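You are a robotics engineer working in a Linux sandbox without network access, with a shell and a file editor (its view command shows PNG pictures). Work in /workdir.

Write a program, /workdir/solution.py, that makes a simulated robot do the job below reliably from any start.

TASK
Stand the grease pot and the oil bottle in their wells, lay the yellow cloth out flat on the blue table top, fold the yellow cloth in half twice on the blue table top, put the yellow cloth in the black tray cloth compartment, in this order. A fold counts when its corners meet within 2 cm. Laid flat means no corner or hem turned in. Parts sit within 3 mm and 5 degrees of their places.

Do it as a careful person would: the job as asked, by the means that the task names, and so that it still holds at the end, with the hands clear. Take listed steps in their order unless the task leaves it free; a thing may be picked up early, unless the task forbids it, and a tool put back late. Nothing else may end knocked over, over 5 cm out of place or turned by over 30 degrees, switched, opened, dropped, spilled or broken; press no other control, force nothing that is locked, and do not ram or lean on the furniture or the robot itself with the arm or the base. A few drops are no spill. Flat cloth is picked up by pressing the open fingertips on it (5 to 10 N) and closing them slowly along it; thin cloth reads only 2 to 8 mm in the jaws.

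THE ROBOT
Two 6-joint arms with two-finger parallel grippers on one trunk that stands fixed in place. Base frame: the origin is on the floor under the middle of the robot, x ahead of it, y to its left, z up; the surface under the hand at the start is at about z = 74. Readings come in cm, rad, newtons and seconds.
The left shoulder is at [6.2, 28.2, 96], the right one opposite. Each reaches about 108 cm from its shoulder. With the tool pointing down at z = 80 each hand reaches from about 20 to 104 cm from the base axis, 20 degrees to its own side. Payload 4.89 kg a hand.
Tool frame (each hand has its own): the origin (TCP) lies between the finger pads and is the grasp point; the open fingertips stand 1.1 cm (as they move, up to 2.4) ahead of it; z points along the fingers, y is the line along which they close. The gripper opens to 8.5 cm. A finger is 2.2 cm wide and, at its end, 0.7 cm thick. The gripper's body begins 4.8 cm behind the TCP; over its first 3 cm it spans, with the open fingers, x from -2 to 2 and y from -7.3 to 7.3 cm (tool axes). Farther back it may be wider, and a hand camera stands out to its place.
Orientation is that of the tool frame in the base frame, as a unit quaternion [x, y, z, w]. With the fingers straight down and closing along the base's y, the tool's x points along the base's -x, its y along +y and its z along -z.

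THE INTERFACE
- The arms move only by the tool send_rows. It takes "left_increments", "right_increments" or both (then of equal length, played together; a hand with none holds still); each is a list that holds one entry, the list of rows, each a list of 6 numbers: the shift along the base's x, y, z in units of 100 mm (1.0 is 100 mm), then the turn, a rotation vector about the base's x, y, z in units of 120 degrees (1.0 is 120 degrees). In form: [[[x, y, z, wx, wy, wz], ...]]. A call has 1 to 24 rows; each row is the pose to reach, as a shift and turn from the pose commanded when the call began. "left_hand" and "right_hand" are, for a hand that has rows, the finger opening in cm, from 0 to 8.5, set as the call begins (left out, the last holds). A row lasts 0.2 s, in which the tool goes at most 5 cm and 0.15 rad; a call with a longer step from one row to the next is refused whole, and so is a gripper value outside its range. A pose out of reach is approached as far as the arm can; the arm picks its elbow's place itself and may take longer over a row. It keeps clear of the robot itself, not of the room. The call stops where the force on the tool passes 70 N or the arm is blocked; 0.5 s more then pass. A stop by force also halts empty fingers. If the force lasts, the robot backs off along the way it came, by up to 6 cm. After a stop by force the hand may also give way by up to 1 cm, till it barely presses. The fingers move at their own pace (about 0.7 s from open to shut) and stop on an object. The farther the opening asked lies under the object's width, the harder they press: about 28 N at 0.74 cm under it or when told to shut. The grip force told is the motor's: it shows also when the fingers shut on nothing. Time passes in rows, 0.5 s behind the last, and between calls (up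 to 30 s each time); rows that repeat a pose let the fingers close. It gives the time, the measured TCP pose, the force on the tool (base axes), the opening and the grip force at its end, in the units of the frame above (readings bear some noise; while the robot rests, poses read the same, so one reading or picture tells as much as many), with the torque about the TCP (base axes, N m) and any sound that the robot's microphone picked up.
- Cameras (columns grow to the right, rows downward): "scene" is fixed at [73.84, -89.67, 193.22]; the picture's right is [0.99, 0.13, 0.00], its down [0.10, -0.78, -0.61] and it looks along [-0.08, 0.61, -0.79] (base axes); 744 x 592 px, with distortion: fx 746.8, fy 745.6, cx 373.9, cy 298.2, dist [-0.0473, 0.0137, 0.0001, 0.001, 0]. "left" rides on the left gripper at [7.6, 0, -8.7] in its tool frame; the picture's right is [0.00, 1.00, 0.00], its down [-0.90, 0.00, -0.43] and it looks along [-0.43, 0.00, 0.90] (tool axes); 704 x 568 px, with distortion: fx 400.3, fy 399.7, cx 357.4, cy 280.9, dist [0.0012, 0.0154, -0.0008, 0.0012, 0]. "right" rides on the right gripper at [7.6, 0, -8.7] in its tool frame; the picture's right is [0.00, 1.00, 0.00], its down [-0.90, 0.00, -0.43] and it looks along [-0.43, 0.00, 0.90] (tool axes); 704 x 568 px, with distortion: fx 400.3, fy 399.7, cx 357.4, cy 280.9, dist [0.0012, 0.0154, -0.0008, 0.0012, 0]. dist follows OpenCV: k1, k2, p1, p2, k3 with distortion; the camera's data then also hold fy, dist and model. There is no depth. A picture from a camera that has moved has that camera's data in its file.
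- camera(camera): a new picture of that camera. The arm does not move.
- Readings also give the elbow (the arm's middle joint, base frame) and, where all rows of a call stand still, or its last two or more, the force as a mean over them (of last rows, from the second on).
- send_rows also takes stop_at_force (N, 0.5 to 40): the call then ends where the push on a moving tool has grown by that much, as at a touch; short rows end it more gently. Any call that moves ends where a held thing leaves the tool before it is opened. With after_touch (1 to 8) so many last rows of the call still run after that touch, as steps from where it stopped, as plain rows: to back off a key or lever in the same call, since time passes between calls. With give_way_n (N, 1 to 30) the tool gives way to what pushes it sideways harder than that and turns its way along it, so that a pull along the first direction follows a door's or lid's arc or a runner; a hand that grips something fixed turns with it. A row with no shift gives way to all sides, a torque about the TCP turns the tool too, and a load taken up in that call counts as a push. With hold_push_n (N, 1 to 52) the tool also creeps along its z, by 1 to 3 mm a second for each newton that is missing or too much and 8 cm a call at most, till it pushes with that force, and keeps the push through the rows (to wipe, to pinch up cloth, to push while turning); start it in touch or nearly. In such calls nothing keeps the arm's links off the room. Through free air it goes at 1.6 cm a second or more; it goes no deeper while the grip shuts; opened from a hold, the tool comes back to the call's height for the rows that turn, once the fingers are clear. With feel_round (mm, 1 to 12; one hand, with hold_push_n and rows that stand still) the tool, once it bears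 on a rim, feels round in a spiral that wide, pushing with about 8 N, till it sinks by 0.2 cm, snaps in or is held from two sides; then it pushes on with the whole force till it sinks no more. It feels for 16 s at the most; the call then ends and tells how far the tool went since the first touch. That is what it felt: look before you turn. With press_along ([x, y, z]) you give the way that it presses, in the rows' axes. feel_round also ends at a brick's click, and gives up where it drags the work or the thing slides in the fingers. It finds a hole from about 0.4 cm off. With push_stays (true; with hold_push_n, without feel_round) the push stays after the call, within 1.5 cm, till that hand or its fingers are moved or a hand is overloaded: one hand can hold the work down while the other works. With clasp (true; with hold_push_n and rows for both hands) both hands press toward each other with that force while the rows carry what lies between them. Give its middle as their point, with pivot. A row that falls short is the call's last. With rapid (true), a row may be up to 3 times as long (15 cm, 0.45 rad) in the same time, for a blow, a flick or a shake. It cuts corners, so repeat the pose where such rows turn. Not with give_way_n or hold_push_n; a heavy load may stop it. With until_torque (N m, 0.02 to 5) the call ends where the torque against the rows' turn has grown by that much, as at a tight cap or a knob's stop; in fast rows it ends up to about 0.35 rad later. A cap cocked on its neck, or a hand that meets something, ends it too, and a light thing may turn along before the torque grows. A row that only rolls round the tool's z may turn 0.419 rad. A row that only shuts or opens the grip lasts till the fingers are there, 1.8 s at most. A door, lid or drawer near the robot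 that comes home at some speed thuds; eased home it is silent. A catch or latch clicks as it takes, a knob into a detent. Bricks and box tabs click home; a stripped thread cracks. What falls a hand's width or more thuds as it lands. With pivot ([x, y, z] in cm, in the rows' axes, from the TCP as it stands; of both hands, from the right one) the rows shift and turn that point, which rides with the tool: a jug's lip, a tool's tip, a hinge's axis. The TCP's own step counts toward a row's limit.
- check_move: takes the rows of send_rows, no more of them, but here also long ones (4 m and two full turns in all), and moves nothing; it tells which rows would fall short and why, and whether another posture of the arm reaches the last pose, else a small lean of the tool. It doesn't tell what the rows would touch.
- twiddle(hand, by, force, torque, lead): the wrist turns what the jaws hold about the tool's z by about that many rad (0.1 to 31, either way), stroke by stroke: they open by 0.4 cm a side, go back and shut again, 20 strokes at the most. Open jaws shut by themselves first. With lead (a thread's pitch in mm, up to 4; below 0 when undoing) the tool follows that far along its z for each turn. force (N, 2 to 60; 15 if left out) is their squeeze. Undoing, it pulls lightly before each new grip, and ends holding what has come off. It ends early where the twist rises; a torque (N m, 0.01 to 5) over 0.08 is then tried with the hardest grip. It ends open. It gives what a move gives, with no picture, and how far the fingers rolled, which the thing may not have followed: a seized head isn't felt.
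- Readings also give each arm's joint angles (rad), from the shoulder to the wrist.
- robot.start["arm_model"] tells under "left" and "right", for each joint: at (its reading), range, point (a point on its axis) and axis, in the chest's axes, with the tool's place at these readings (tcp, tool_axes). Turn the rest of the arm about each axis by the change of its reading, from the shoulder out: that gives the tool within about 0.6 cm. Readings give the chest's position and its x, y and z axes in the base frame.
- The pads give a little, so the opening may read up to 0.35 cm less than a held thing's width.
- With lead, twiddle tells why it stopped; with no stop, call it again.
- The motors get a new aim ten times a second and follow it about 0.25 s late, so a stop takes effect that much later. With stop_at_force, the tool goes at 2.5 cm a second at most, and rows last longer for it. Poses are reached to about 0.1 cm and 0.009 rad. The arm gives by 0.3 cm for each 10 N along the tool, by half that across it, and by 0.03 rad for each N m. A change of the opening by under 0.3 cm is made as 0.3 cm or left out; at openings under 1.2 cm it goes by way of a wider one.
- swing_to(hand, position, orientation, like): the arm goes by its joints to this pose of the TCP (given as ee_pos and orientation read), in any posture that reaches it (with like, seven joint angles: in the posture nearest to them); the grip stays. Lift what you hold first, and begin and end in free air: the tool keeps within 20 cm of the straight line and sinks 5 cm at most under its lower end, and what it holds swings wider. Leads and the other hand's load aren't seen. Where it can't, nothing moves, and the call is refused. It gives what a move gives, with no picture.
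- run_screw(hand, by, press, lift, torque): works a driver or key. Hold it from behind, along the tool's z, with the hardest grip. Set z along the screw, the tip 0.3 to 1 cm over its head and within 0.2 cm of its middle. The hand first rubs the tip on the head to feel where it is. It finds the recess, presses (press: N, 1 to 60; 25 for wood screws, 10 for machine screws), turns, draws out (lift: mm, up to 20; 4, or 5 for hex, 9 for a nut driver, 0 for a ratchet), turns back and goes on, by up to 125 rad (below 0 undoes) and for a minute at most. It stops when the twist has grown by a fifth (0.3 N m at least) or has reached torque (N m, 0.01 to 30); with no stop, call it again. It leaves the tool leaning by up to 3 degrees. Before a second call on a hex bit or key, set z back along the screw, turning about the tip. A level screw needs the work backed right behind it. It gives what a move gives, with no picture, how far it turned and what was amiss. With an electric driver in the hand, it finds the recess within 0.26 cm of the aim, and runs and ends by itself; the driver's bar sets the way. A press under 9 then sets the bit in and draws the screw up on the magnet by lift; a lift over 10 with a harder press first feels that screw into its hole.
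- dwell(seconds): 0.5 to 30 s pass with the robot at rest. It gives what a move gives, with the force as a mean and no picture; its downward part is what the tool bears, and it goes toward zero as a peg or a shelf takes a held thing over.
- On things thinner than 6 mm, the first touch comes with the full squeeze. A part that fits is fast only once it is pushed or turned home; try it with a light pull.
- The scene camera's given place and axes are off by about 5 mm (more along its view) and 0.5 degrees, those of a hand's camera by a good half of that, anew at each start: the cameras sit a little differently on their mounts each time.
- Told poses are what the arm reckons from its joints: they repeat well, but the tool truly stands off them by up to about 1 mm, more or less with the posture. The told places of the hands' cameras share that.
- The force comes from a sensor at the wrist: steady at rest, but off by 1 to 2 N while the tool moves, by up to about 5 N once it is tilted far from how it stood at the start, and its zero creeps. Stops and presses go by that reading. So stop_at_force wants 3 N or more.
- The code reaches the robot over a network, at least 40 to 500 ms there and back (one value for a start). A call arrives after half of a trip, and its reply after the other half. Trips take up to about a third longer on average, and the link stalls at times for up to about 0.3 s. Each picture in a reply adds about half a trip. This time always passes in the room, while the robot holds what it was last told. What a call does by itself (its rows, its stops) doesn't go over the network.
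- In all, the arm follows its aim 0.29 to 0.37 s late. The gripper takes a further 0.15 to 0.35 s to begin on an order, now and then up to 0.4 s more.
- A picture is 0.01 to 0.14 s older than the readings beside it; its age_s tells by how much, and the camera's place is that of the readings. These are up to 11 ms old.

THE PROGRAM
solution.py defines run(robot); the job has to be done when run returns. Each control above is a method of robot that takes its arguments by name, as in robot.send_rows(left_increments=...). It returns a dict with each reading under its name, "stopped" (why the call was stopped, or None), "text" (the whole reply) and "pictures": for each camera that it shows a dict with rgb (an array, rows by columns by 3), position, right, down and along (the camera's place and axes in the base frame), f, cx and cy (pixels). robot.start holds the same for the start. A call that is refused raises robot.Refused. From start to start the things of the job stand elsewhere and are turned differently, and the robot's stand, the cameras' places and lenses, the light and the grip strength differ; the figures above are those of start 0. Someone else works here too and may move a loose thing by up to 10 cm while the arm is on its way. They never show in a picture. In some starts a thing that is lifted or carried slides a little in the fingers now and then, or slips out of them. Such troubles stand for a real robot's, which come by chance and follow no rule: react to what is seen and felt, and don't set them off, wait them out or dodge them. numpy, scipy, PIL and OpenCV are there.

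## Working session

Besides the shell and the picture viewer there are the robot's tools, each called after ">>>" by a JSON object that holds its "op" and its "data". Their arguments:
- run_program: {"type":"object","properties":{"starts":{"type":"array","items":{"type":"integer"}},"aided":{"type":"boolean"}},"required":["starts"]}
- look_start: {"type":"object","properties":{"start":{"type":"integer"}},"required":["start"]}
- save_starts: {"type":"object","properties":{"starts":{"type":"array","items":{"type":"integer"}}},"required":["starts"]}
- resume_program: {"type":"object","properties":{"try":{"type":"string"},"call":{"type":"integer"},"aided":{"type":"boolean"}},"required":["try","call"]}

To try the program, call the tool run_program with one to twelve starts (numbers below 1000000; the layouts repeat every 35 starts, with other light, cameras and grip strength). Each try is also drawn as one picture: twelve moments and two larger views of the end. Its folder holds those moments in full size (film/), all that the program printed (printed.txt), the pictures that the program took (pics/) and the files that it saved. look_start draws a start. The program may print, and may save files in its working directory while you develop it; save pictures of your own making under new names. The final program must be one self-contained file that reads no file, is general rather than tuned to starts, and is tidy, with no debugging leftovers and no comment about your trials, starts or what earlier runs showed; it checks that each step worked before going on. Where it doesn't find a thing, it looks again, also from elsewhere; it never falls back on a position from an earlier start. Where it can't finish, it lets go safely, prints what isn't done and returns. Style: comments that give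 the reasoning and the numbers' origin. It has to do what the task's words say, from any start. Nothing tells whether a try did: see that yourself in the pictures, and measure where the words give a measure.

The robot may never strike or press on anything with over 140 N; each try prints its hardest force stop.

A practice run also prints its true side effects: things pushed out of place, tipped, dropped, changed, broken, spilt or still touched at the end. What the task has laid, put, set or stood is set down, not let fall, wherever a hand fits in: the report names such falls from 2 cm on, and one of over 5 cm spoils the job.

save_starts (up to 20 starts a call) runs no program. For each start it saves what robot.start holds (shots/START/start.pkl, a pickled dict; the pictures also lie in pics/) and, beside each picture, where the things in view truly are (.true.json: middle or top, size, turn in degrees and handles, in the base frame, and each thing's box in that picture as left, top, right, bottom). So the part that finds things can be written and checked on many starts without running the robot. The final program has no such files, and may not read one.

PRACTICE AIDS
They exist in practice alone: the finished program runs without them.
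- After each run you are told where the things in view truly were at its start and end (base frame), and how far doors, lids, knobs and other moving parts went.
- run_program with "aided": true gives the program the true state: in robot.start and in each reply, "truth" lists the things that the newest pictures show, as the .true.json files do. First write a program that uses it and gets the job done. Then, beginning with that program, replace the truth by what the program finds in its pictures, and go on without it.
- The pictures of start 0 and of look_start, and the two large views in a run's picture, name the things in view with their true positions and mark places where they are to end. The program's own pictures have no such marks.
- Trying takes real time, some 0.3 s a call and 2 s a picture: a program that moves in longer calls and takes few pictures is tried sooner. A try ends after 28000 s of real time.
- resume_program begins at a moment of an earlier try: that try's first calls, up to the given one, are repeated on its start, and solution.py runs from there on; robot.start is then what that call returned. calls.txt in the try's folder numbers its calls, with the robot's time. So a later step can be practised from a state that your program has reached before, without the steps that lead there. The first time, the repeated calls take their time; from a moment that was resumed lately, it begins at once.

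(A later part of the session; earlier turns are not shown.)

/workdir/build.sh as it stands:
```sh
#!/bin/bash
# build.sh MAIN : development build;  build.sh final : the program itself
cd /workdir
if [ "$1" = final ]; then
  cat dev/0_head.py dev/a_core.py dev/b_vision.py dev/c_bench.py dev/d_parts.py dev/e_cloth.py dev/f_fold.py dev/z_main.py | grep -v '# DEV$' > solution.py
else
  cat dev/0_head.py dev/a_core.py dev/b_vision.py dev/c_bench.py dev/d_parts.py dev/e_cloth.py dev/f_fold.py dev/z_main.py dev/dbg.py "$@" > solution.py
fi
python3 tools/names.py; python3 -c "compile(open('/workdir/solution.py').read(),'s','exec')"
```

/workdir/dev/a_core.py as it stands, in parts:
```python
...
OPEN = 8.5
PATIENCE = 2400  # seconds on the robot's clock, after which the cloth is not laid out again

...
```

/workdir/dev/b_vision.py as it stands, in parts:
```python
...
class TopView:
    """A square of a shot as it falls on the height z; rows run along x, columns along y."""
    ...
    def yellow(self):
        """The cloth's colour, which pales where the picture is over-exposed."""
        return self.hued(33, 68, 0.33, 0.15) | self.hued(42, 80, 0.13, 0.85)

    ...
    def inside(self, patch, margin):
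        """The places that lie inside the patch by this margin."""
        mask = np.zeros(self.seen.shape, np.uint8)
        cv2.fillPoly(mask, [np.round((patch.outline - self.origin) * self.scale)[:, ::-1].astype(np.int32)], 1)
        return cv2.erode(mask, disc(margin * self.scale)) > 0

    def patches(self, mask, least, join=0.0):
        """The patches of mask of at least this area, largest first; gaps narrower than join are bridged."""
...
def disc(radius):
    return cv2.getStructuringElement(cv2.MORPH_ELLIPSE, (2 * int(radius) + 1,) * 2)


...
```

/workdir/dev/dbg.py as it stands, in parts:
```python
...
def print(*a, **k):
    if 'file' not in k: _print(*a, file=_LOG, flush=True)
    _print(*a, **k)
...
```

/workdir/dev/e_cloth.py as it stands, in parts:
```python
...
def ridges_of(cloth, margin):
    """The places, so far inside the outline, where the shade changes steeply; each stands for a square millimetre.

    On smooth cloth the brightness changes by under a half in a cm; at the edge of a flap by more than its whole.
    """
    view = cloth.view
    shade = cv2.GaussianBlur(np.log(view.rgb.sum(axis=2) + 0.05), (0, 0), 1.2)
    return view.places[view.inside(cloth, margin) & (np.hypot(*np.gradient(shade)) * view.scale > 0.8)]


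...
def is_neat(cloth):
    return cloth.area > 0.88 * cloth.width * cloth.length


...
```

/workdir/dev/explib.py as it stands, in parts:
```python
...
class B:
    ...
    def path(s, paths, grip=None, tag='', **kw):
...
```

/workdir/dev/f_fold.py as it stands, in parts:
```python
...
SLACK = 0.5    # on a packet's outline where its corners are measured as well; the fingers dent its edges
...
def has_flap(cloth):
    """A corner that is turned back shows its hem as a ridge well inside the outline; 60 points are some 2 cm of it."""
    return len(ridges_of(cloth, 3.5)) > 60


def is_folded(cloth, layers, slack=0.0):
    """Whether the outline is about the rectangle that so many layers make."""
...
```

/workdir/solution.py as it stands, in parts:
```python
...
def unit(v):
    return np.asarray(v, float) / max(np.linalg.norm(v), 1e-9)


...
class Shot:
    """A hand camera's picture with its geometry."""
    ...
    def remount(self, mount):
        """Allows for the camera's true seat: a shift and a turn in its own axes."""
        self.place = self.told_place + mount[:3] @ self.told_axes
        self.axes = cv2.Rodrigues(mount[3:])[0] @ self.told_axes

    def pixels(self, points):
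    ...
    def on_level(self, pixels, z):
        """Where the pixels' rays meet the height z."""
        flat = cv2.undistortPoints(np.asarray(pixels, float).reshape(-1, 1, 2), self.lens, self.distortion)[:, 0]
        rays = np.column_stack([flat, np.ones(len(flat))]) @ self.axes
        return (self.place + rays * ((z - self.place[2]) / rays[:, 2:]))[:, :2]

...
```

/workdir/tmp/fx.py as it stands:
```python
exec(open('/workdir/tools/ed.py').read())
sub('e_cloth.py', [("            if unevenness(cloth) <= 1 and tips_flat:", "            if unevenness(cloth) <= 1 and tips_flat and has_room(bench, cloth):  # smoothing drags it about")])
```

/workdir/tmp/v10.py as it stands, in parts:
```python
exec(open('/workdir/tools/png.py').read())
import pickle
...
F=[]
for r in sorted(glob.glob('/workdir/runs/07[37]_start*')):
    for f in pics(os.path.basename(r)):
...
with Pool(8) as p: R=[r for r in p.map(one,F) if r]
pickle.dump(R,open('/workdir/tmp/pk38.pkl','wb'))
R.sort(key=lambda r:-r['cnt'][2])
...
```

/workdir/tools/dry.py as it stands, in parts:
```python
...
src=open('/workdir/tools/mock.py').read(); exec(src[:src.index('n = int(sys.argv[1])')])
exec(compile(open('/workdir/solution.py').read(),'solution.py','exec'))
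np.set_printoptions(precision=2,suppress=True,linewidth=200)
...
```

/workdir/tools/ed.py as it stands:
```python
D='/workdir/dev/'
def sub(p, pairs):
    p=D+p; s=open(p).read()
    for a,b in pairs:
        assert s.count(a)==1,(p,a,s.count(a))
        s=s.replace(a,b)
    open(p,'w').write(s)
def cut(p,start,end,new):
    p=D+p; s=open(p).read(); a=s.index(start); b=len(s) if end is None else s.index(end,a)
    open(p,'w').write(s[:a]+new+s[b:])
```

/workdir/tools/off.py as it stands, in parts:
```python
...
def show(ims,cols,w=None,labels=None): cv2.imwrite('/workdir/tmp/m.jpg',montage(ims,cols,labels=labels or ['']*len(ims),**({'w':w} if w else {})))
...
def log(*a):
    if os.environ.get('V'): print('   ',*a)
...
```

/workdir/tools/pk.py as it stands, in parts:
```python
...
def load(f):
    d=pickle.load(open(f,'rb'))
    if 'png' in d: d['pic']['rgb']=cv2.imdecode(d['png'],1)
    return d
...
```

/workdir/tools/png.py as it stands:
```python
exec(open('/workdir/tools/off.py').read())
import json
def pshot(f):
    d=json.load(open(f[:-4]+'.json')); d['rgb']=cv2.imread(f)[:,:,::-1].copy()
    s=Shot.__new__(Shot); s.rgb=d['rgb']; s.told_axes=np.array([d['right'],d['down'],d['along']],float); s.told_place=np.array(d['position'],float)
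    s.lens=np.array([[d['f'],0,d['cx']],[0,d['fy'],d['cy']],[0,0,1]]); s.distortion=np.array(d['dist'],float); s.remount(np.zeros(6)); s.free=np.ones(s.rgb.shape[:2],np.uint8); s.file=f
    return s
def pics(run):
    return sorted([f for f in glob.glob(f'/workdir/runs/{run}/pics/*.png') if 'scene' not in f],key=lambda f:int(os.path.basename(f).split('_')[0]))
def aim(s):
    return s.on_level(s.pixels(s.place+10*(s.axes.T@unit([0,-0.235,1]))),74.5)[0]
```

View /workdir/tmp/m.jpg

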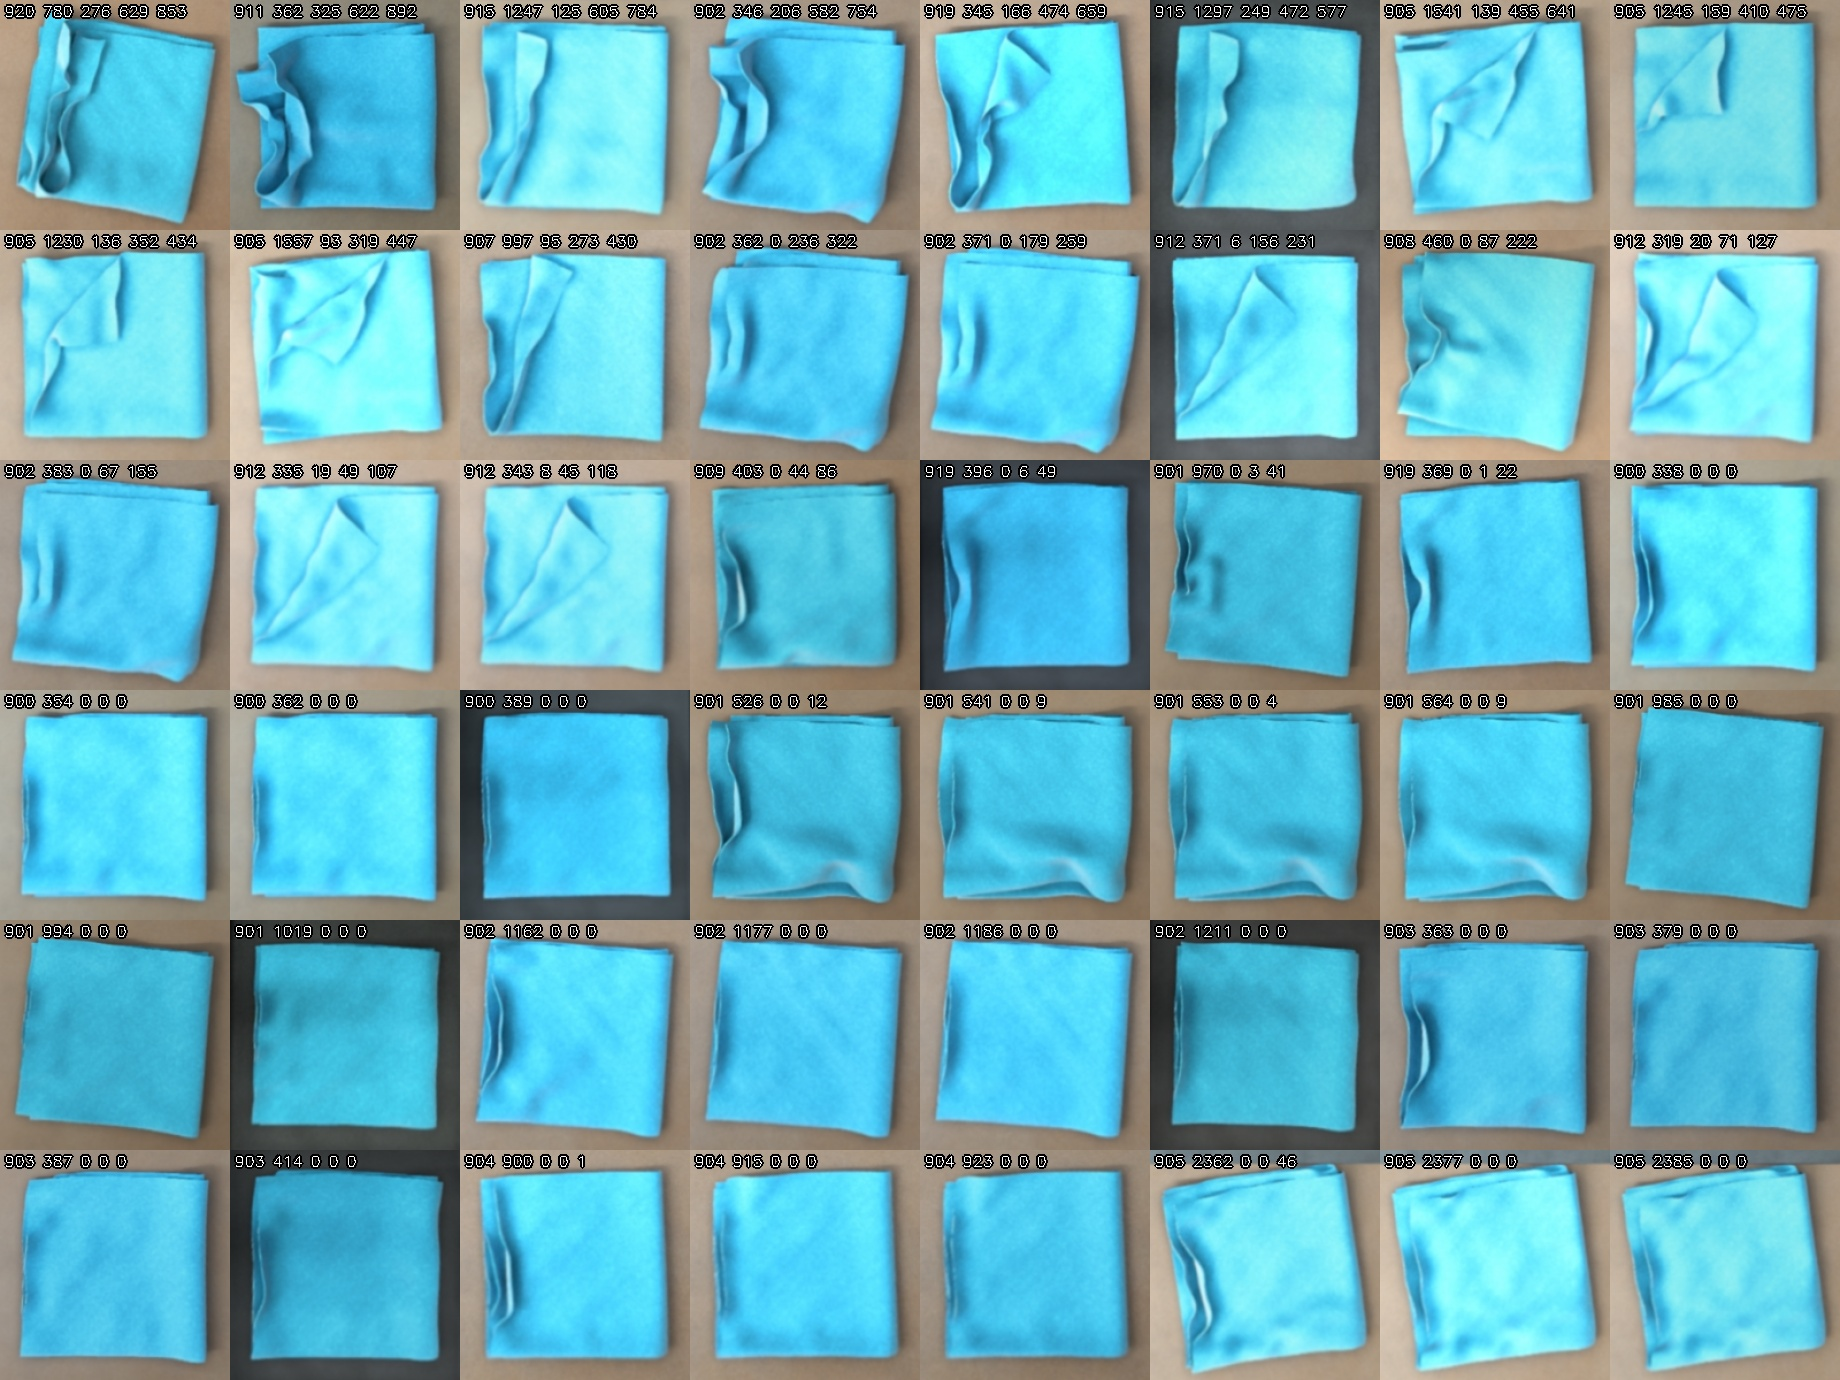

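```bash
cd /workdir; grep -n "ridges_of\|has_flap" dev/[a-z]_*.py | grep -v "# DEV"; nproc; cat > tmp/v11.py <<'E'
exec(open('/workdir/tools/png.py').read())
import pickle
from multiprocessing import Pool
cv2.setNumThreads(1)
def one(f):
  try:
    s=pshot(f); v=TopView(s,aim(s)+[2,0],48,74.5,10)
    ps=v.patches(cv2.morphologyEx(v.yellow().astype(np.uint8),cv2.MORPH_OPEN,disc(1)),60,join=0.4)
    ps=[p for p in ps if 150<p.area<600]
    if not ps: return None
    c=ps[0]
    if not c.whole or not is_neat(c): return None
    L=4 if c.length<20 else 2
    fo=bool(is_folded(c,L,SLACK if L==4 else 0))
    shade=cv2.GaussianBlur(np.log(v.rgb.sum(axis=2)+0.05),(0,0),1.2); g=np.hypot(*np.gradient(shade))*v.scale
    cnt={(m,t):int((v.inside(c,m)&(g>t)).sum()) for m in (3.5,4.5,5) for t in (0.8,0.5,0.4,0.3)}
    w=TopView(s,c.middle,20 if L==4 else 36,74.5,10 if L==4 else 6)
    return dict(f=f,cnt=cnt,fo=fo,L=L,im=(np.clip(w.rgb,0,1)*255).astype(np.uint8))
  except Exception as e:
    return None
F=[]
for r in sorted(glob.glob('/workdir/runs/0[67][0-9]_start*')):
    P=pics(os.path.basename(r))
    for f in P:
        try:
            if round(json.load(open(f[:-4]+'.json'))['position'][2]-74)==38: F.append(f)
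        except Exception: pass
print(len(F))
with Pool(4) as p: R=[r for r in p.map(one,F) if r]
pickle.dump(R,open('/workdir/tmp/pk38.pkl','wb'))
print(len(R),sum(r['L']==4 for r in R))
E
time timeout 200 python3 tmp/v11.py
cat > tmp/v12.py <<'E'
exec(open('/workdir/tools/png.py').read())
import pickle
R=pickle.load(open('/workdir/tmp/pk38.pkl','rb'))
L=int(sys.argv[1]); key=eval(sys.argv[2])
R=[r for r in R if r['L']==L and r['fo']]
R.sort(key=lambda r:-r['cnt'][key])
print(len(R))
nm=lambda r:r['f'].split('/')[3][1:3]+'/'+r['f'].split('/')[3][-3:]+' '+os.path.basename(r['f']).split('_')[0]
for r in R[:40]: print(nm(r),list(r['cnt'].values()))
show([r['im'] for r in R[:40]],8,w=230,labels=[nm(r)+' %d'%r['cnt'][key] for r in R[:40]])
E
python3 tmp/v12.py 4 "(4.5,0.4)"
```

```text
dev/e_cloth.py:44:def ridges_of(cloth, margin):
dev/f_fold.py:137:def has_flap(cloth):
dev/f_fold.py:139:    return len(ridges_of(cloth, 3.5)) > 60
dev/f_fold.py:149:    return np.abs(excess).max() < 1.8 + 2 * slack and quad.missing.max() < 1.5 + slack and quad.dents.max() < 1.2 + slack and not has_flap(cloth)
dev/f_fold.py:260:        if has_flap(cloth):
2
541
459 263
237
72/837 576 [0, 44, 127, 222, 0, 44, 110, 163, 0, 44, 99, 144]
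72/837 584 [0, 60, 131, 231, 0, 57, 107, 161, 0, 57, 101, 139]
73/908 460 [0, 90, 217, 417, 0, 25, 88, 179, 0, 14, 65, 140]
68/825 424 [14, 199, 318, 472, 0, 48, 85, 153, 0, 0, 0, 23]
68/827 446 [56, 373, 511, 728, 0, 35, 84, 163, 0, 0, 0, 19]
63/738 292 [4, 74, 131, 262, 4, 50, 82, 153, 0, 34, 62, 116]
72/841 358 [0, 0, 41, 148, 0, 0, 41, 147, 0, 0, 41, 133]
77/912 343 [9, 47, 119, 238, 0, 0, 12, 67, 0, 0, 3, 21]
77/912 319 [21, 76, 127, 299, 0, 0, 9, 117, 0, 0, 1, 41]
77/912 335 [19, 51, 106, 223, 0, 0, 2, 58, 0, 0, 0, 18]
60/702 293 [0, 0, 0, 0, 0, 0, 0, 0, 0, 0, 0, 0]
60/702 295 [0, 0, 0, 0, 0, 0, 0, 0, 0, 0, 0, 0]
60/702 296 [0, 0, 0, 0, 0, 0, 0, 0, 0, 0, 0, 0]
61/702 293 [0, 0, 0, 0, 0, 0, 0, 0, 0, 0, 0, 0]
61/702 295 [0, 0, 0, 0, 0, 0, 0, 0, 0, 0, 0, 0]
61/702 296 [0, 0, 0, 0, 0, 0, 0, 0, 0, 0, 0, 0]
62/702 293 [0, 0, 0, 0, 0, 0, 0, 0, 0, 0, 0, 0]
62/702 295 [0, 0, 0, 0, 0, 0, 0, 0, 0, 0, 0, 0]
62/702 296 [0, 0, 0, 0, 0, 0, 0, 0, 0, 0, 0, 0]
63/700 335 [0, 0, 7, 74, 0, 0, 0, 0, 0, 0, 0, 0]
63/702 343 [0, 0, 0, 3, 0, 0, 0, 0, 0, 0, 0, 0]
63/711 237 [0, 0, 2, 89, 0, 0, 0, 0, 0, 0, 0, 0]
63/736 406 [0, 0, 0, 0, 0, 0, 0, 0, 0, 0, 0, 0]
64/703 341 [0, 0, 23, 171, 0, 0, 0, 56, 0, 0, 0, 18]
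64/704 352 [0, 0, 0, 0, 0, 0, 0, 0, 0, 0, 0, 0]
64/704 363 [0, 0, 0, 0, 0, 0, 0, 0, 0, 0, 0, 0]
64/711 490 [0, 0, 0, 0, 0, 0, 0, 0, 0, 0, 0, 0]
64/735 275 [0, 0, 0, 0, 0, 0, 0, 0, 0, 0, 0, 0]
64/735 286 [0, 0, 0, 0, 0, 0, 0, 0, 0, 0, 0, 0]
64/735 312 [0, 0, 0, 0, 0, 0, 0, 0, 0, 0, 0, 0]
64/739 346 [18, 265, 332, 416, 0, 0, 0, 0, 0, 0, 0, 0]
64/739 356 [0, 5, 65, 166, 0, 0, 0, 0, 0, 0, 0, 0]
64/746 385 [0, 0, 0, 0, 0, 0, 0, 0, 0, 0, 0, 0]
64/746 395 [0, 0, 0, 0, 0, 0, 0, 0, 0, 0, 0, 0]
64/781 372 [0, 0, 0, 27, 0, 0, 0, 0, 0, 0, 0, 0]
64/781 383 [0, 0, 0, 0, 0, 0, 0, 0, 0, 0, 0, 0]
65/810 403 [0, 0, 0, 0, 0, 0, 0, 0, 0, 0, 0, 0]
65/810 412 [0, 0, 0, 0, 0, 0, 0, 0, 0, 0, 0, 0]
65/810 421 [0, 0, 0, 0, 0, 0, 0, 0, 0, 0, 0, 0]
65/813 447 [0, 66, 146, 228, 0, 0, 0, 0, 0, 0, 0, 0]
real	1m53.890s
user	3m22.962s
sys	0m5.694s
```

View /workdir/tmp/m.jpg

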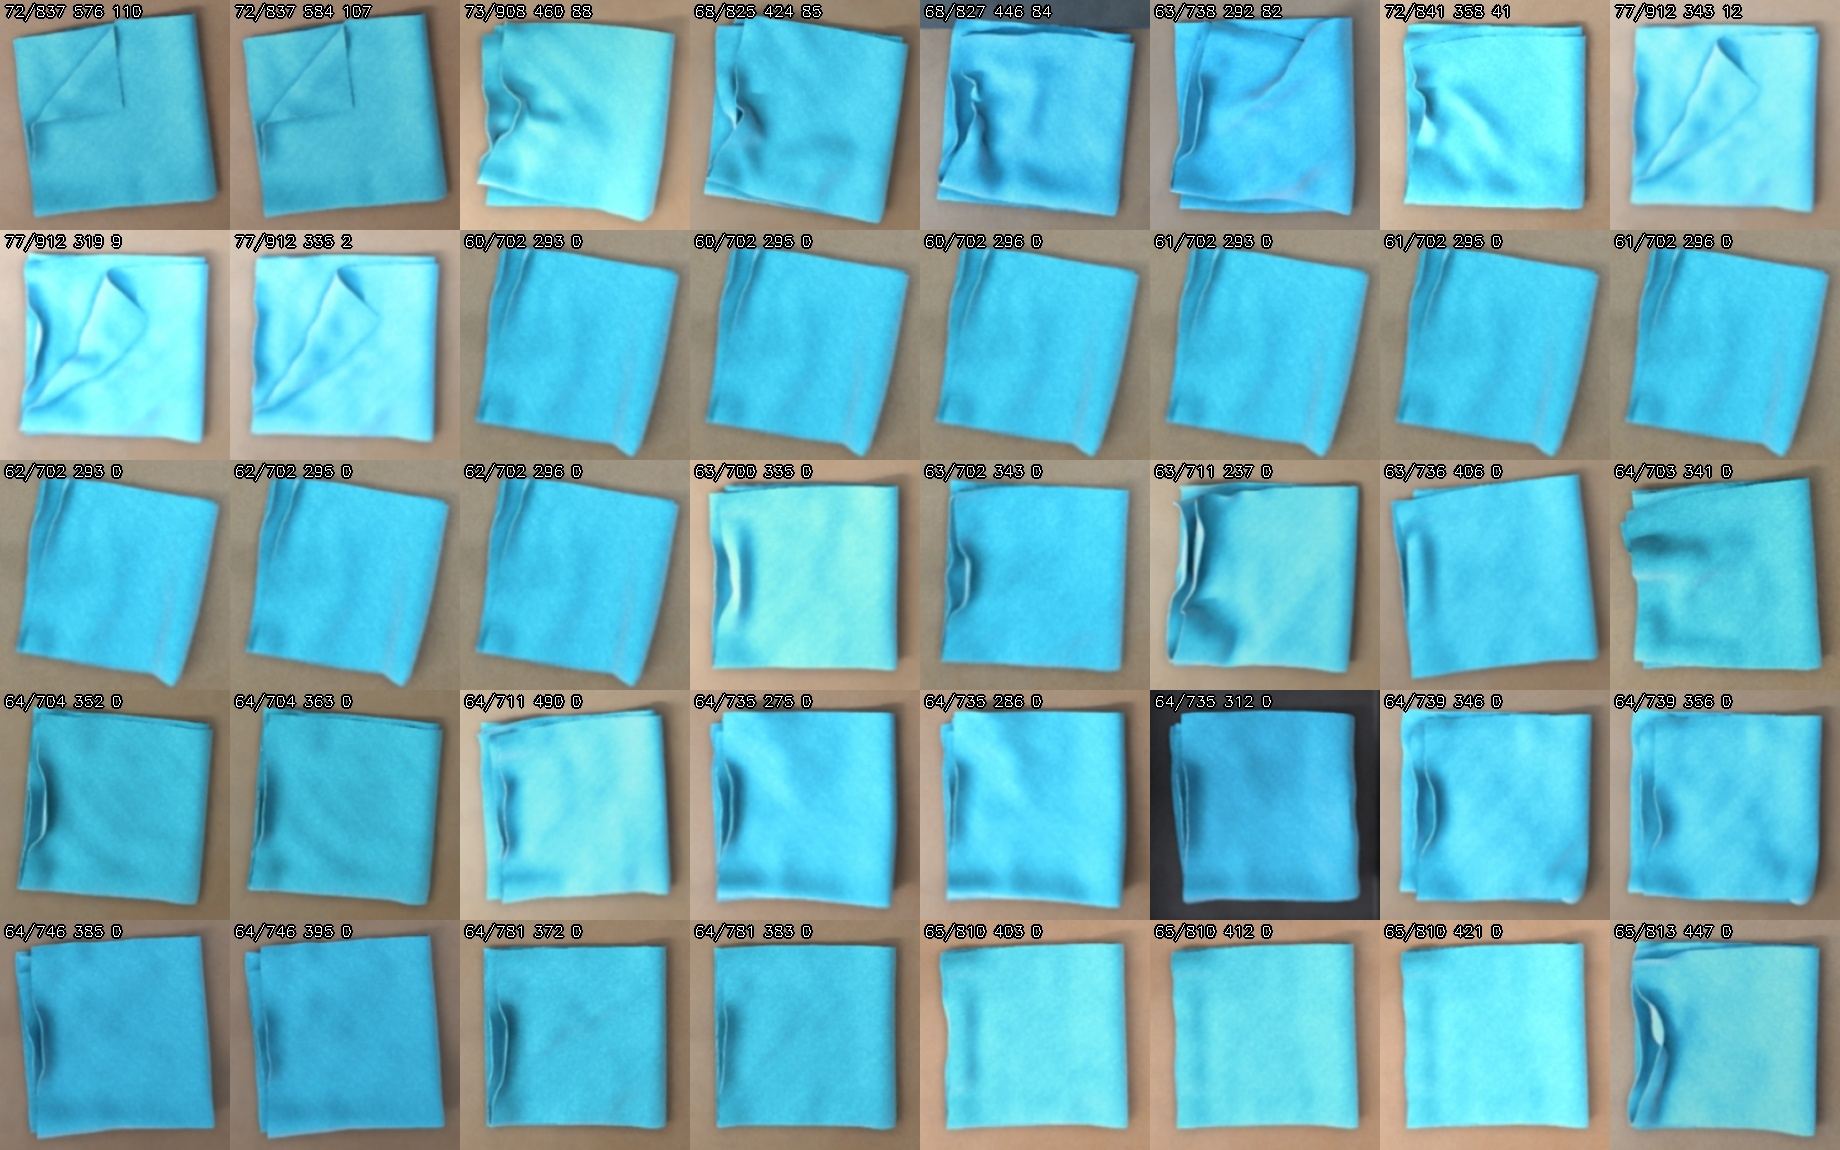

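```bash
cd /workdir; cat > tmp/v13.py <<'E'
exec(open('/workdir/tools/png.py').read())
import pickle
R=pickle.load(open('/workdir/tmp/pk38.pkl','rb'))
nm=lambda r:r['f'].split('/')[3][1:3]+'/'+r['f'].split('/')[3][-3:]+' '+os.path.basename(r['f']).split('_')[0]
def first(r):
    # the picture straight after a carry (camera at 14..17 just before): not judged by the program
    d=os.path.dirname(r['f']); P=sorted([f for f in glob.glob(d+'/*.png') if 'scene' not in f],key=lambda f:int(os.path.basename(f).split('_')[0]))
    i=P.index(r['f']); h=json.load(open(P[i-1][:-4]+'.json'))['position'][2]-74
    return h<18
for L in (2,4):
    S=[r for r in R if r['L']==L and r['fo']]
    S.sort(key=lambda r:-r['cnt'][(3.5,0.5)])
    print('layers',L,len(S))
    out=[]
    for r in S:
        if r['cnt'][(3.5,0.5)]>0:
            fi=first(r); print(nm(r),'first' if fi else 'judged',[r['cnt'][(3.5,t)] for t in (0.8,0.5,0.4)],[r['cnt'][(5,t)] for t in (0.5,0.4,0.3)])
            if not fi: out.append(r)
    globals()['o%d'%L]=out
o=o4+o2
show([r['im'] for r in o[:32]],8,w=230,labels=[nm(r)+' %d'%r['cnt'][(3.5,0.5)] for r in o[:32]])
E
python3 tmp/v13.py
```

```text
layers 2 192
63/739 292 judged [2, 324, 819] [230, 544, 1397]
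64/739 299 first [46, 257, 364] [133, 177, 308]
64/735 214 first [6, 253, 493] [69, 181, 387]
64/739 318 first [47, 189, 305] [119, 185, 342]
73/901 780 judged [0, 148, 797] [110, 625, 1601]
68/825 370 first [12, 102, 184] [0, 5, 107]
73/901 749 first [0, 94, 610] [67, 475, 1457]
77/914 299 first [0, 89, 177] [20, 74, 204]
63/738 268 judged [0, 76, 220] [76, 194, 383]
63/738 236 first [0, 69, 218] [61, 191, 388]
64/735 247 judged [0, 29, 81] [0, 0, 35]
77/921 205 first [0, 13, 195] [4, 141, 550]
65/817 319 first [0, 8, 85] [8, 76, 153]
64/711 421 first [0, 6, 44] [0, 0, 26]
63/711 213 first [0, 5, 38] [0, 0, 0]
73/905 2292 first [0, 2, 42] [0, 0, 0]
layers 4 237
68/827 446 first [56, 373, 511] [0, 0, 19]
64/739 346 first [18, 265, 332] [0, 0, 0]
73/902 362 judged [0, 230, 317] [0, 0, 0]
68/825 424 first [14, 199, 318] [0, 0, 23]
73/902 371 judged [0, 180, 271] [0, 0, 0]
73/908 460 first [0, 90, 217] [14, 65, 140]
77/912 319 first [21, 76, 127] [0, 1, 41]
63/738 292 first [4, 74, 131] [34, 62, 116]
68/826 853 first [8, 74, 106] [0, 0, 0]
68/815 236 first [0, 67, 123] [0, 0, 0]
65/813 447 first [0, 66, 146] [0, 0, 0]
73/902 383 judged [0, 65, 151] [0, 0, 0]
72/837 584 judged [0, 60, 131] [57, 101, 139]
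77/912 335 judged [19, 51, 106] [0, 0, 18]
73/909 403 first [0, 49, 90] [0, 0, 0]
77/912 343 judged [9, 47, 119] [0, 3, 21]
72/837 576 judged [0, 44, 127] [44, 99, 144]
68/824 646 first [0, 19, 70] [0, 0, 0]
72/833 531 first [0, 6, 37] [0, 0, 0]
77/919 369 judged [0, 6, 26] [0, 0, 0]
77/919 396 judged [0, 6, 51] [0, 0, 0]
64/739 356 first [0, 5, 65] [0, 0, 0]
72/832 336 first [0, 5, 26] [0, 0, 0]
72/834 382 first [0, 3, 16] [0, 0, 0]
73/901 970 first [0, 3, 43] [0, 0, 0]
65/818 347 first [0, 1, 20] [0, 0, 0]
73/905 2362 first [0, 1, 51] [0, 0, 0]
```

View /workdir/tmp/m.jpg

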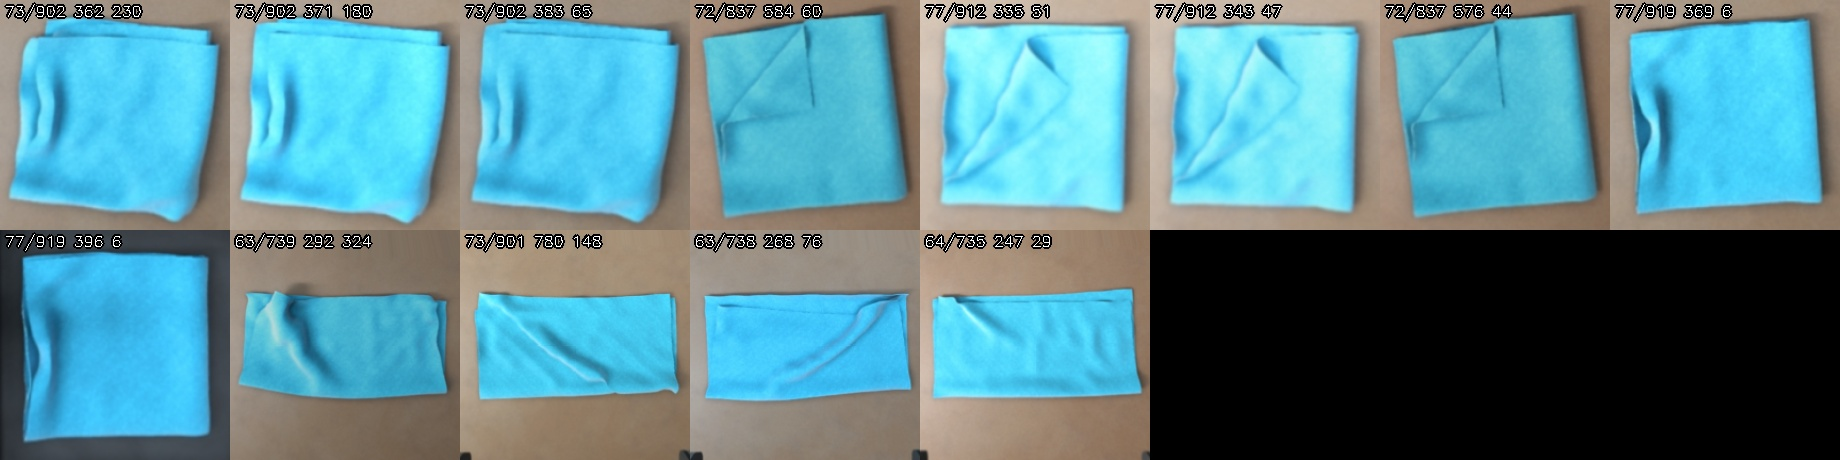

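```bash
cd /workdir; cat > tmp/e1.py <<'E'
exec(open('/workdir/tools/ed.py').read())
sub('e_cloth.py',[('''def ridges_of(cloth, margin):
    """The places, so far inside the outline, where the shade changes steeply; each stands for a square millimetre.

    On smooth cloth the brightness changes by under a half in a cm; at the edge of a flap by more than its whole.
    """
''','''def ridges_of(cloth, margin, steepness=0.8):
    """The places, so far inside the outline, where the shade changes steeply; each stands for a square millimetre.

    On smooth cloth the brightness changes by under a half in a cm; at the edge of a loose flap by more than its whole.
    """
'''),("* view.scale > 0.8)]","* view.scale > steepness)]")])
sub('f_fold.py',[('''def has_flap(cloth):
    """A corner that is turned back shows its hem as a ridge well inside the outline; 60 points are some 2 cm of it."""
    return len(ridges_of(cloth, 3.5)) > 60
''','''def has_flap(cloth, layers):
    """A corner that is turned back shows its hem as a ridge well inside the outline; 30 points are some 1 cm of it.

    The doubled cloth may still have soft wrinkles. The packet is pressed smooth, which also leaves a flap's edge
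    faint, so there whatever is steeper than smooth cloth counts.
    """
    steepness, most = (0.5, 25) if layers == 4 else (0.8, 60)
    return len(ridges_of(cloth, 3.5, steepness)) > most
'''),("and not has_flap(cloth)\n","and not has_flap(cloth, layers)\n"),("        if has_flap(cloth):\n","        if has_flap(cloth, 4):\n")])
sub('a_core.py',[("PATIENCE = 2400  # seconds on the robot's clock, after which the cloth is not laid out again",
 "PATIENCE = 6000  # seconds on the robot's clock (eight attempts of 750 s), after which the cloth is not laid out again")])
E
python3 tmp/e1.py; ./build.sh final; diff dev/solution_077.py solution.py; awk '{print length}' solution.py | sort -n | tail -3
```

```text
undefined []
unused []
180c180
< PATIENCE = 2400  # seconds on the robot's clock, after which the cloth is not laid out again
---
> PATIENCE = 6000  # seconds on the robot's clock (eight attempts of 750 s), after which the cloth is not laid out again
975c975
< def ridges_of(cloth, margin):
---
> def ridges_of(cloth, margin, steepness=0.8):
978c978
<     On smooth cloth the brightness changes by under a half in a cm; at the edge of a flap by more than its whole.
---
>     On smooth cloth the brightness changes by under a half in a cm; at the edge of a loose flap by more than its whole.
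982c982
<     return view.places[view.inside(cloth, margin) & (np.hypot(*np.gradient(shade)) * view.scale > 0.8)]
---
>     return view.places[view.inside(cloth, margin) & (np.hypot(*np.gradient(shade)) * view.scale > steepness)]
1662,1664c1662,1669
< def has_flap(cloth):
<     """A corner that is turned back shows its hem as a ridge well inside the outline; 60 points are some 2 cm of it."""
<     return len(ridges_of(cloth, 3.5)) > 60
---
> def has_flap(cloth, layers):
>     """A corner that is turned back shows its hem as a ridge well inside the outline; 30 points are some 1 cm of it.
> 
>     The doubled cloth may still have soft wrinkles. The packet is pressed smooth, which also leaves a flap's edge
>     faint, so there whatever is steeper than smooth cloth counts.
>     """
>     steepness, most = (0.5, 25) if layers == 4 else (0.8, 60)
>     return len(ridges_of(cloth, 3.5, steepness)) > most
1673c1678
<     return np.abs(excess).max() < 1.8 + 2 * slack and quad.missing.max() < 1.5 + slack and quad.dents.max() < 1.2 + slack and not has_flap(cloth)
---
>     return np.abs(excess).max() < 1.8 + 2 * slack and quad.missing.max() < 1.5 + slack and quad.dents.max() < 1.2 + slack and not has_flap(cloth, layers)
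1777c1782
<         if has_flap(cloth):
---
>         if has_flap(cloth, 4):
143
146
153
```

```bash
cd /workdir; cat > tmp/v14.py <<'E'
# the built file itself, old against new, on every judged packet picture of the last two batches
import importlib.util, glob, json, os, cv2, numpy as np
def mod(p,n):
    s=importlib.util.spec_from_file_location(n,p); m=importlib.util.module_from_spec(s); s.loader.exec_module(m); return m
new,old=mod('/workdir/solution.py','n'),mod('/workdir/dev/solution_077.py','o')
def pshot(M,f):
    d=json.load(open(f[:-4]+'.json')); s=M.Shot.__new__(M.Shot); s.rgb=cv2.imread(f)[:,:,::-1].copy()
    s.told_axes=np.array([d['right'],d['down'],d['along']],float); s.told_place=np.array(d['position'],float)
    s.lens=np.array([[d['f'],0,d['cx']],[0,d['fy'],d['cy']],[0,0,1]]); s.distortion=np.array(d['dist'],float); s.remount(np.zeros(6)); s.free=np.ones(s.rgb.shape[:2],np.uint8); return s
n={2:0,4:0}
for r in sorted(glob.glob('/workdir/runs/07[37]_start*')):
    P=sorted([f for f in glob.glob(r+'/pics/*.png') if 'scene' not in f],key=lambda f:int(os.path.basename(f).split('_')[0]))
    H=[json.load(open(f[:-4]+'.json'))['position'][2]-74 for f in P]
    for i,f in enumerate(P):
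        if round(H[i])!=38 or H[i-1]<18: continue
        s=pshot(new,f); aim=s.on_level(s.pixels(s.place+10*(s.axes.T@new.unit([0,-0.235,1]))),74.5)[0]
        v=new.TopView(s,aim+[2,0],42,74.6,10)
        ps=[p for p in v.patches(cv2.morphologyEx(v.yellow().astype(np.uint8),cv2.MORPH_OPEN,new.disc(1)),60,join=0.4) if 150<p.area<600 and p.whole]
        if not ps: continue
        c=ps[0]; L=4 if c.length<20 else 2; n[L]+=1
        a,b=(bool(M.is_folded(c,L,M.SLACK*(L==4))) for M in (old,new))
        if a!=b: print(r[-3:],os.path.basename(f),'layers',L,'old',a,'new',b,len(new.ridges_of(c,3.5,0.5)))
print(n)
E
sleep 3; time python3 tmp/v14.py; grep -n "late()" solution.py; grep -n -i "open(\|truth\|DEV\|log(" solution.py | grep -v "np.log\|is_open" | head
```

```text
902 362_right.png layers 4 old True new False 236
902 371_right.png layers 4 old True new False 179
902 383_right.png layers 4 old True new False 67
912 335_right.png layers 4 old True new False 49
912 343_right.png layers 4 old True new False 45
912 371_left.png layers 4 old True new False 156
{2: 46, 4: 85}
1512:        if bench.body.late():
1958:            if bench.body.late():
real	0m13.554s
user	0m12.723s
sys	0m1.014s
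```

```bash
cd /workdir; for r in runs/073_* runs/077_*; do echo "$r $(tail -1 $r/calls.txt | cut -c1-60) | attempts failed: $(grep -c 'has failed' $r/printed.txt) | $(stat -c %y $r/printed.txt | cut -c12-19) first pic $(stat -c %y $r/pics/002_left.png | cut -c12-19)"; done; ls runs/077_start918
```

```text
runs/073_start900 356 690.2 s send_rows | attempts failed: 0 | 07:57:28 first pic 00:00:00
runs/073_start901 966 1874.2 s send_rows | attempts failed: 2 | 09:03:12 first pic 00:00:00
runs/073_start902 1154 2129.7 s send_rows | attempts failed: 3 | 09:20:40 first pic 00:00:00
runs/073_start903 380 657.9 s send_rows | attempts failed: 0 | 07:56:15 first pic 00:00:00
runs/073_start904 897 1538.5 s send_rows | attempts failed: 1 | 08:45:26 first pic 00:00:00
runs/073_start905 2340 3939.3 s send_rows | attempts failed: 3 | 10:15:36 first pic 00:00:00
runs/073_start906 653 1085.5 s send_rows | attempts failed: 0 | 08:22:22 first pic 00:00:00
runs/073_start907 994 1679.1 s send_rows | attempts failed: 2 | 08:53:07 first pic 00:00:00
runs/073_start908 965 1649.2 s send_rows | attempts failed: 2 | 08:55:43 first pic 00:00:00
runs/073_start909 417 762.2 s send_rows | attempts failed: 0 | 08:02:19 first pic 00:00:00
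runs/073_start910 600 984.9 s send_rows | attempts failed: 0 | 08:13:06 first pic 00:00:00
runs/073_start911 588 1044.6 s send_rows | attempts failed: 1 | 08:22:51 first pic 00:00:00
runs/077_start912 336 684.5 s send_rows | attempts failed: 0 | 11:32:52 first pic 00:00:00
runs/077_start913 488 842.4 s send_rows | attempts failed: 0 | 11:38:18 first pic 00:00:00
runs/077_start914 370 680.6 s send_rows | attempts failed: 0 | 11:34:19 first pic 00:00:00
runs/077_start915 1425 2465.1 s send_rows | attempts failed: 3 | 12:29:50 first pic 00:00:00
runs/077_start916 473 838.2 s send_rows | attempts failed: 0 | 11:36:23 first pic 00:00:00
runs/077_start917 1415 2472.1 s send_rows | attempts failed: 3 | 12:24:33 first pic 00:00:00
runs/077_start918 263 454.0 s send_rows | attempts failed: 0 | 11:27:54 first pic 00:00:00
runs/077_start919 362 626.6 s send_rows | attempts failed: 0 | 11:34:14 first pic 00:00:00
runs/077_start920 790 1399.1 s send_rows | attempts failed: 0 | 11:55:39 first pic 00:00:00
runs/077_start921 281 515.5 s send_rows | attempts failed: 0 | 11:28:42 first pic 00:00:00
calls.txt
film
film.png
pics
printed.txt
solution.py
```

```bash
cd /workdir; cat runs/077_start917/printed.txt runs/077_start915/printed.txt; ls runs/077_start917/film; grep -c . runs/077_start917/calls.txt; head -12 solution.py; grep -n -i -E "#.*(trial|start [0-9]|earlier run|debug|todo)" solution.py; python3 -c "import solution; print(solution.run, solution.PATIENCE)"; rm -rf __pycache__; cp solution.py dev/solution_final.py
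```

```text
Attempt 1 at the cloth has failed: the cloth does not come to lie folded in its compartment.
Attempt 2 at the cloth has failed: the corners of the first fold do not meet.
Attempt 3 at the cloth has failed: the cloth does not come to lie flat.
Not done: lay the cloth out flat; fold the cloth twice; put the cloth in its compartment.
Attempt 1 at the cloth has failed: the corners of the second fold do not meet.
Attempt 2 at the cloth has failed: the cloth does not come to lie folded in its compartment.
Attempt 3 at the cloth has failed: the corners of the second fold do not meet.
Not done: fold the cloth twice; put the cloth in its compartment.
00_0s.png
01_47s.png
02_132s.png
03_215s.png
04_356s.png
05_550s.png
06_847s.png
07_1047s.png
08_1292s.png
09_1591s.png
10_2176s.png
11_2472s.png
1415
"""Stands the grease pot and the oil bottle in their wells, lays the yellow cloth
out flat, folds it in half twice and puts it in the tray's cloth compartment.

Each step is looked at afterwards and done again if it has not worked.
"""
import itertools
from typing import NamedTuple

import cv2
import numpy as np
from scipy.ndimage import gaussian_filter
from scipy.optimize import least_squares
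<function run at 0x7fa76616de40> 6000
```

View /workdir/runs/077_start917/film.png

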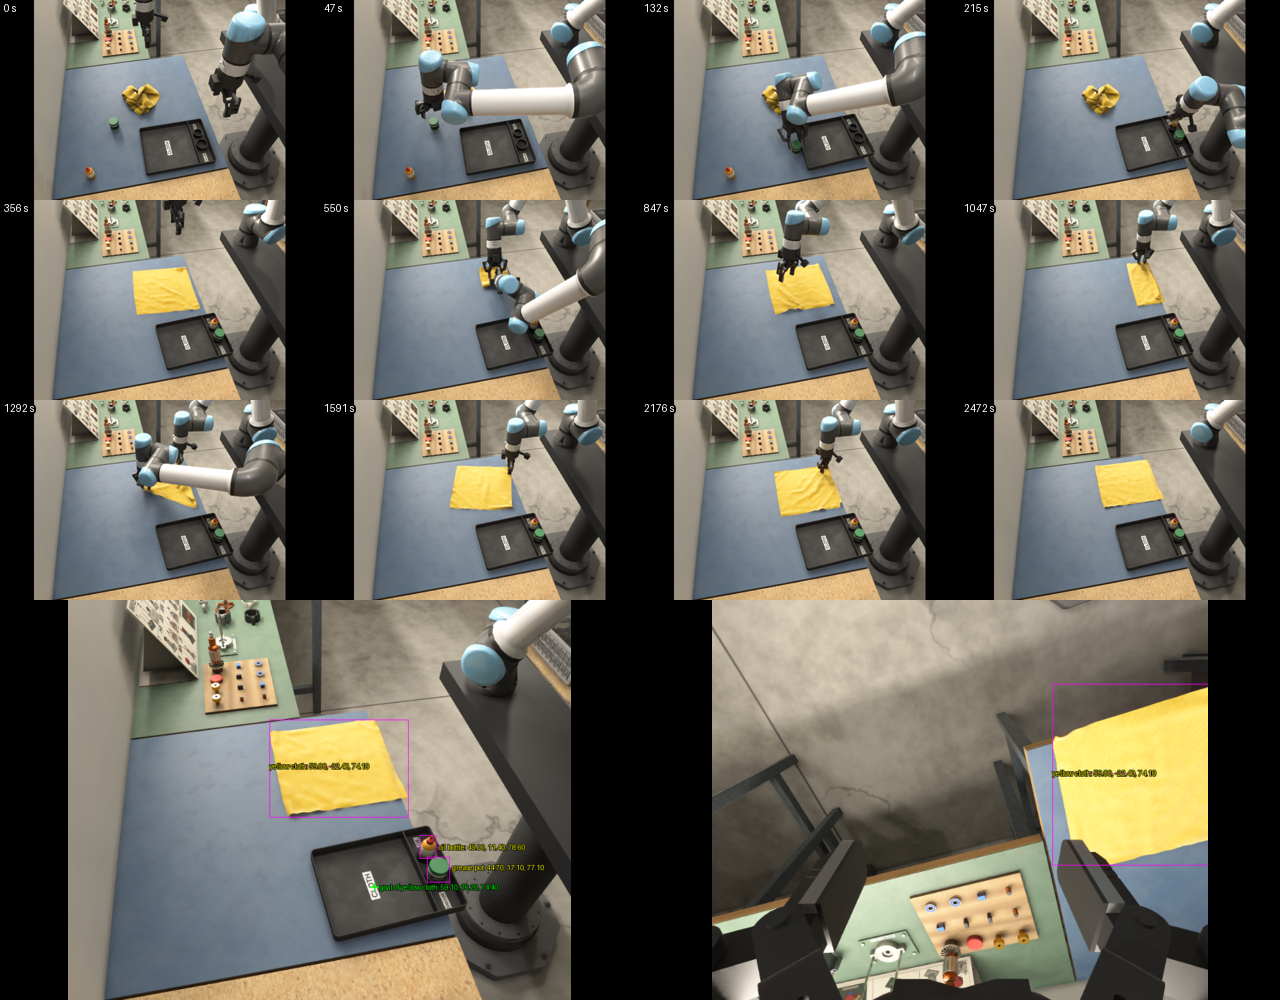

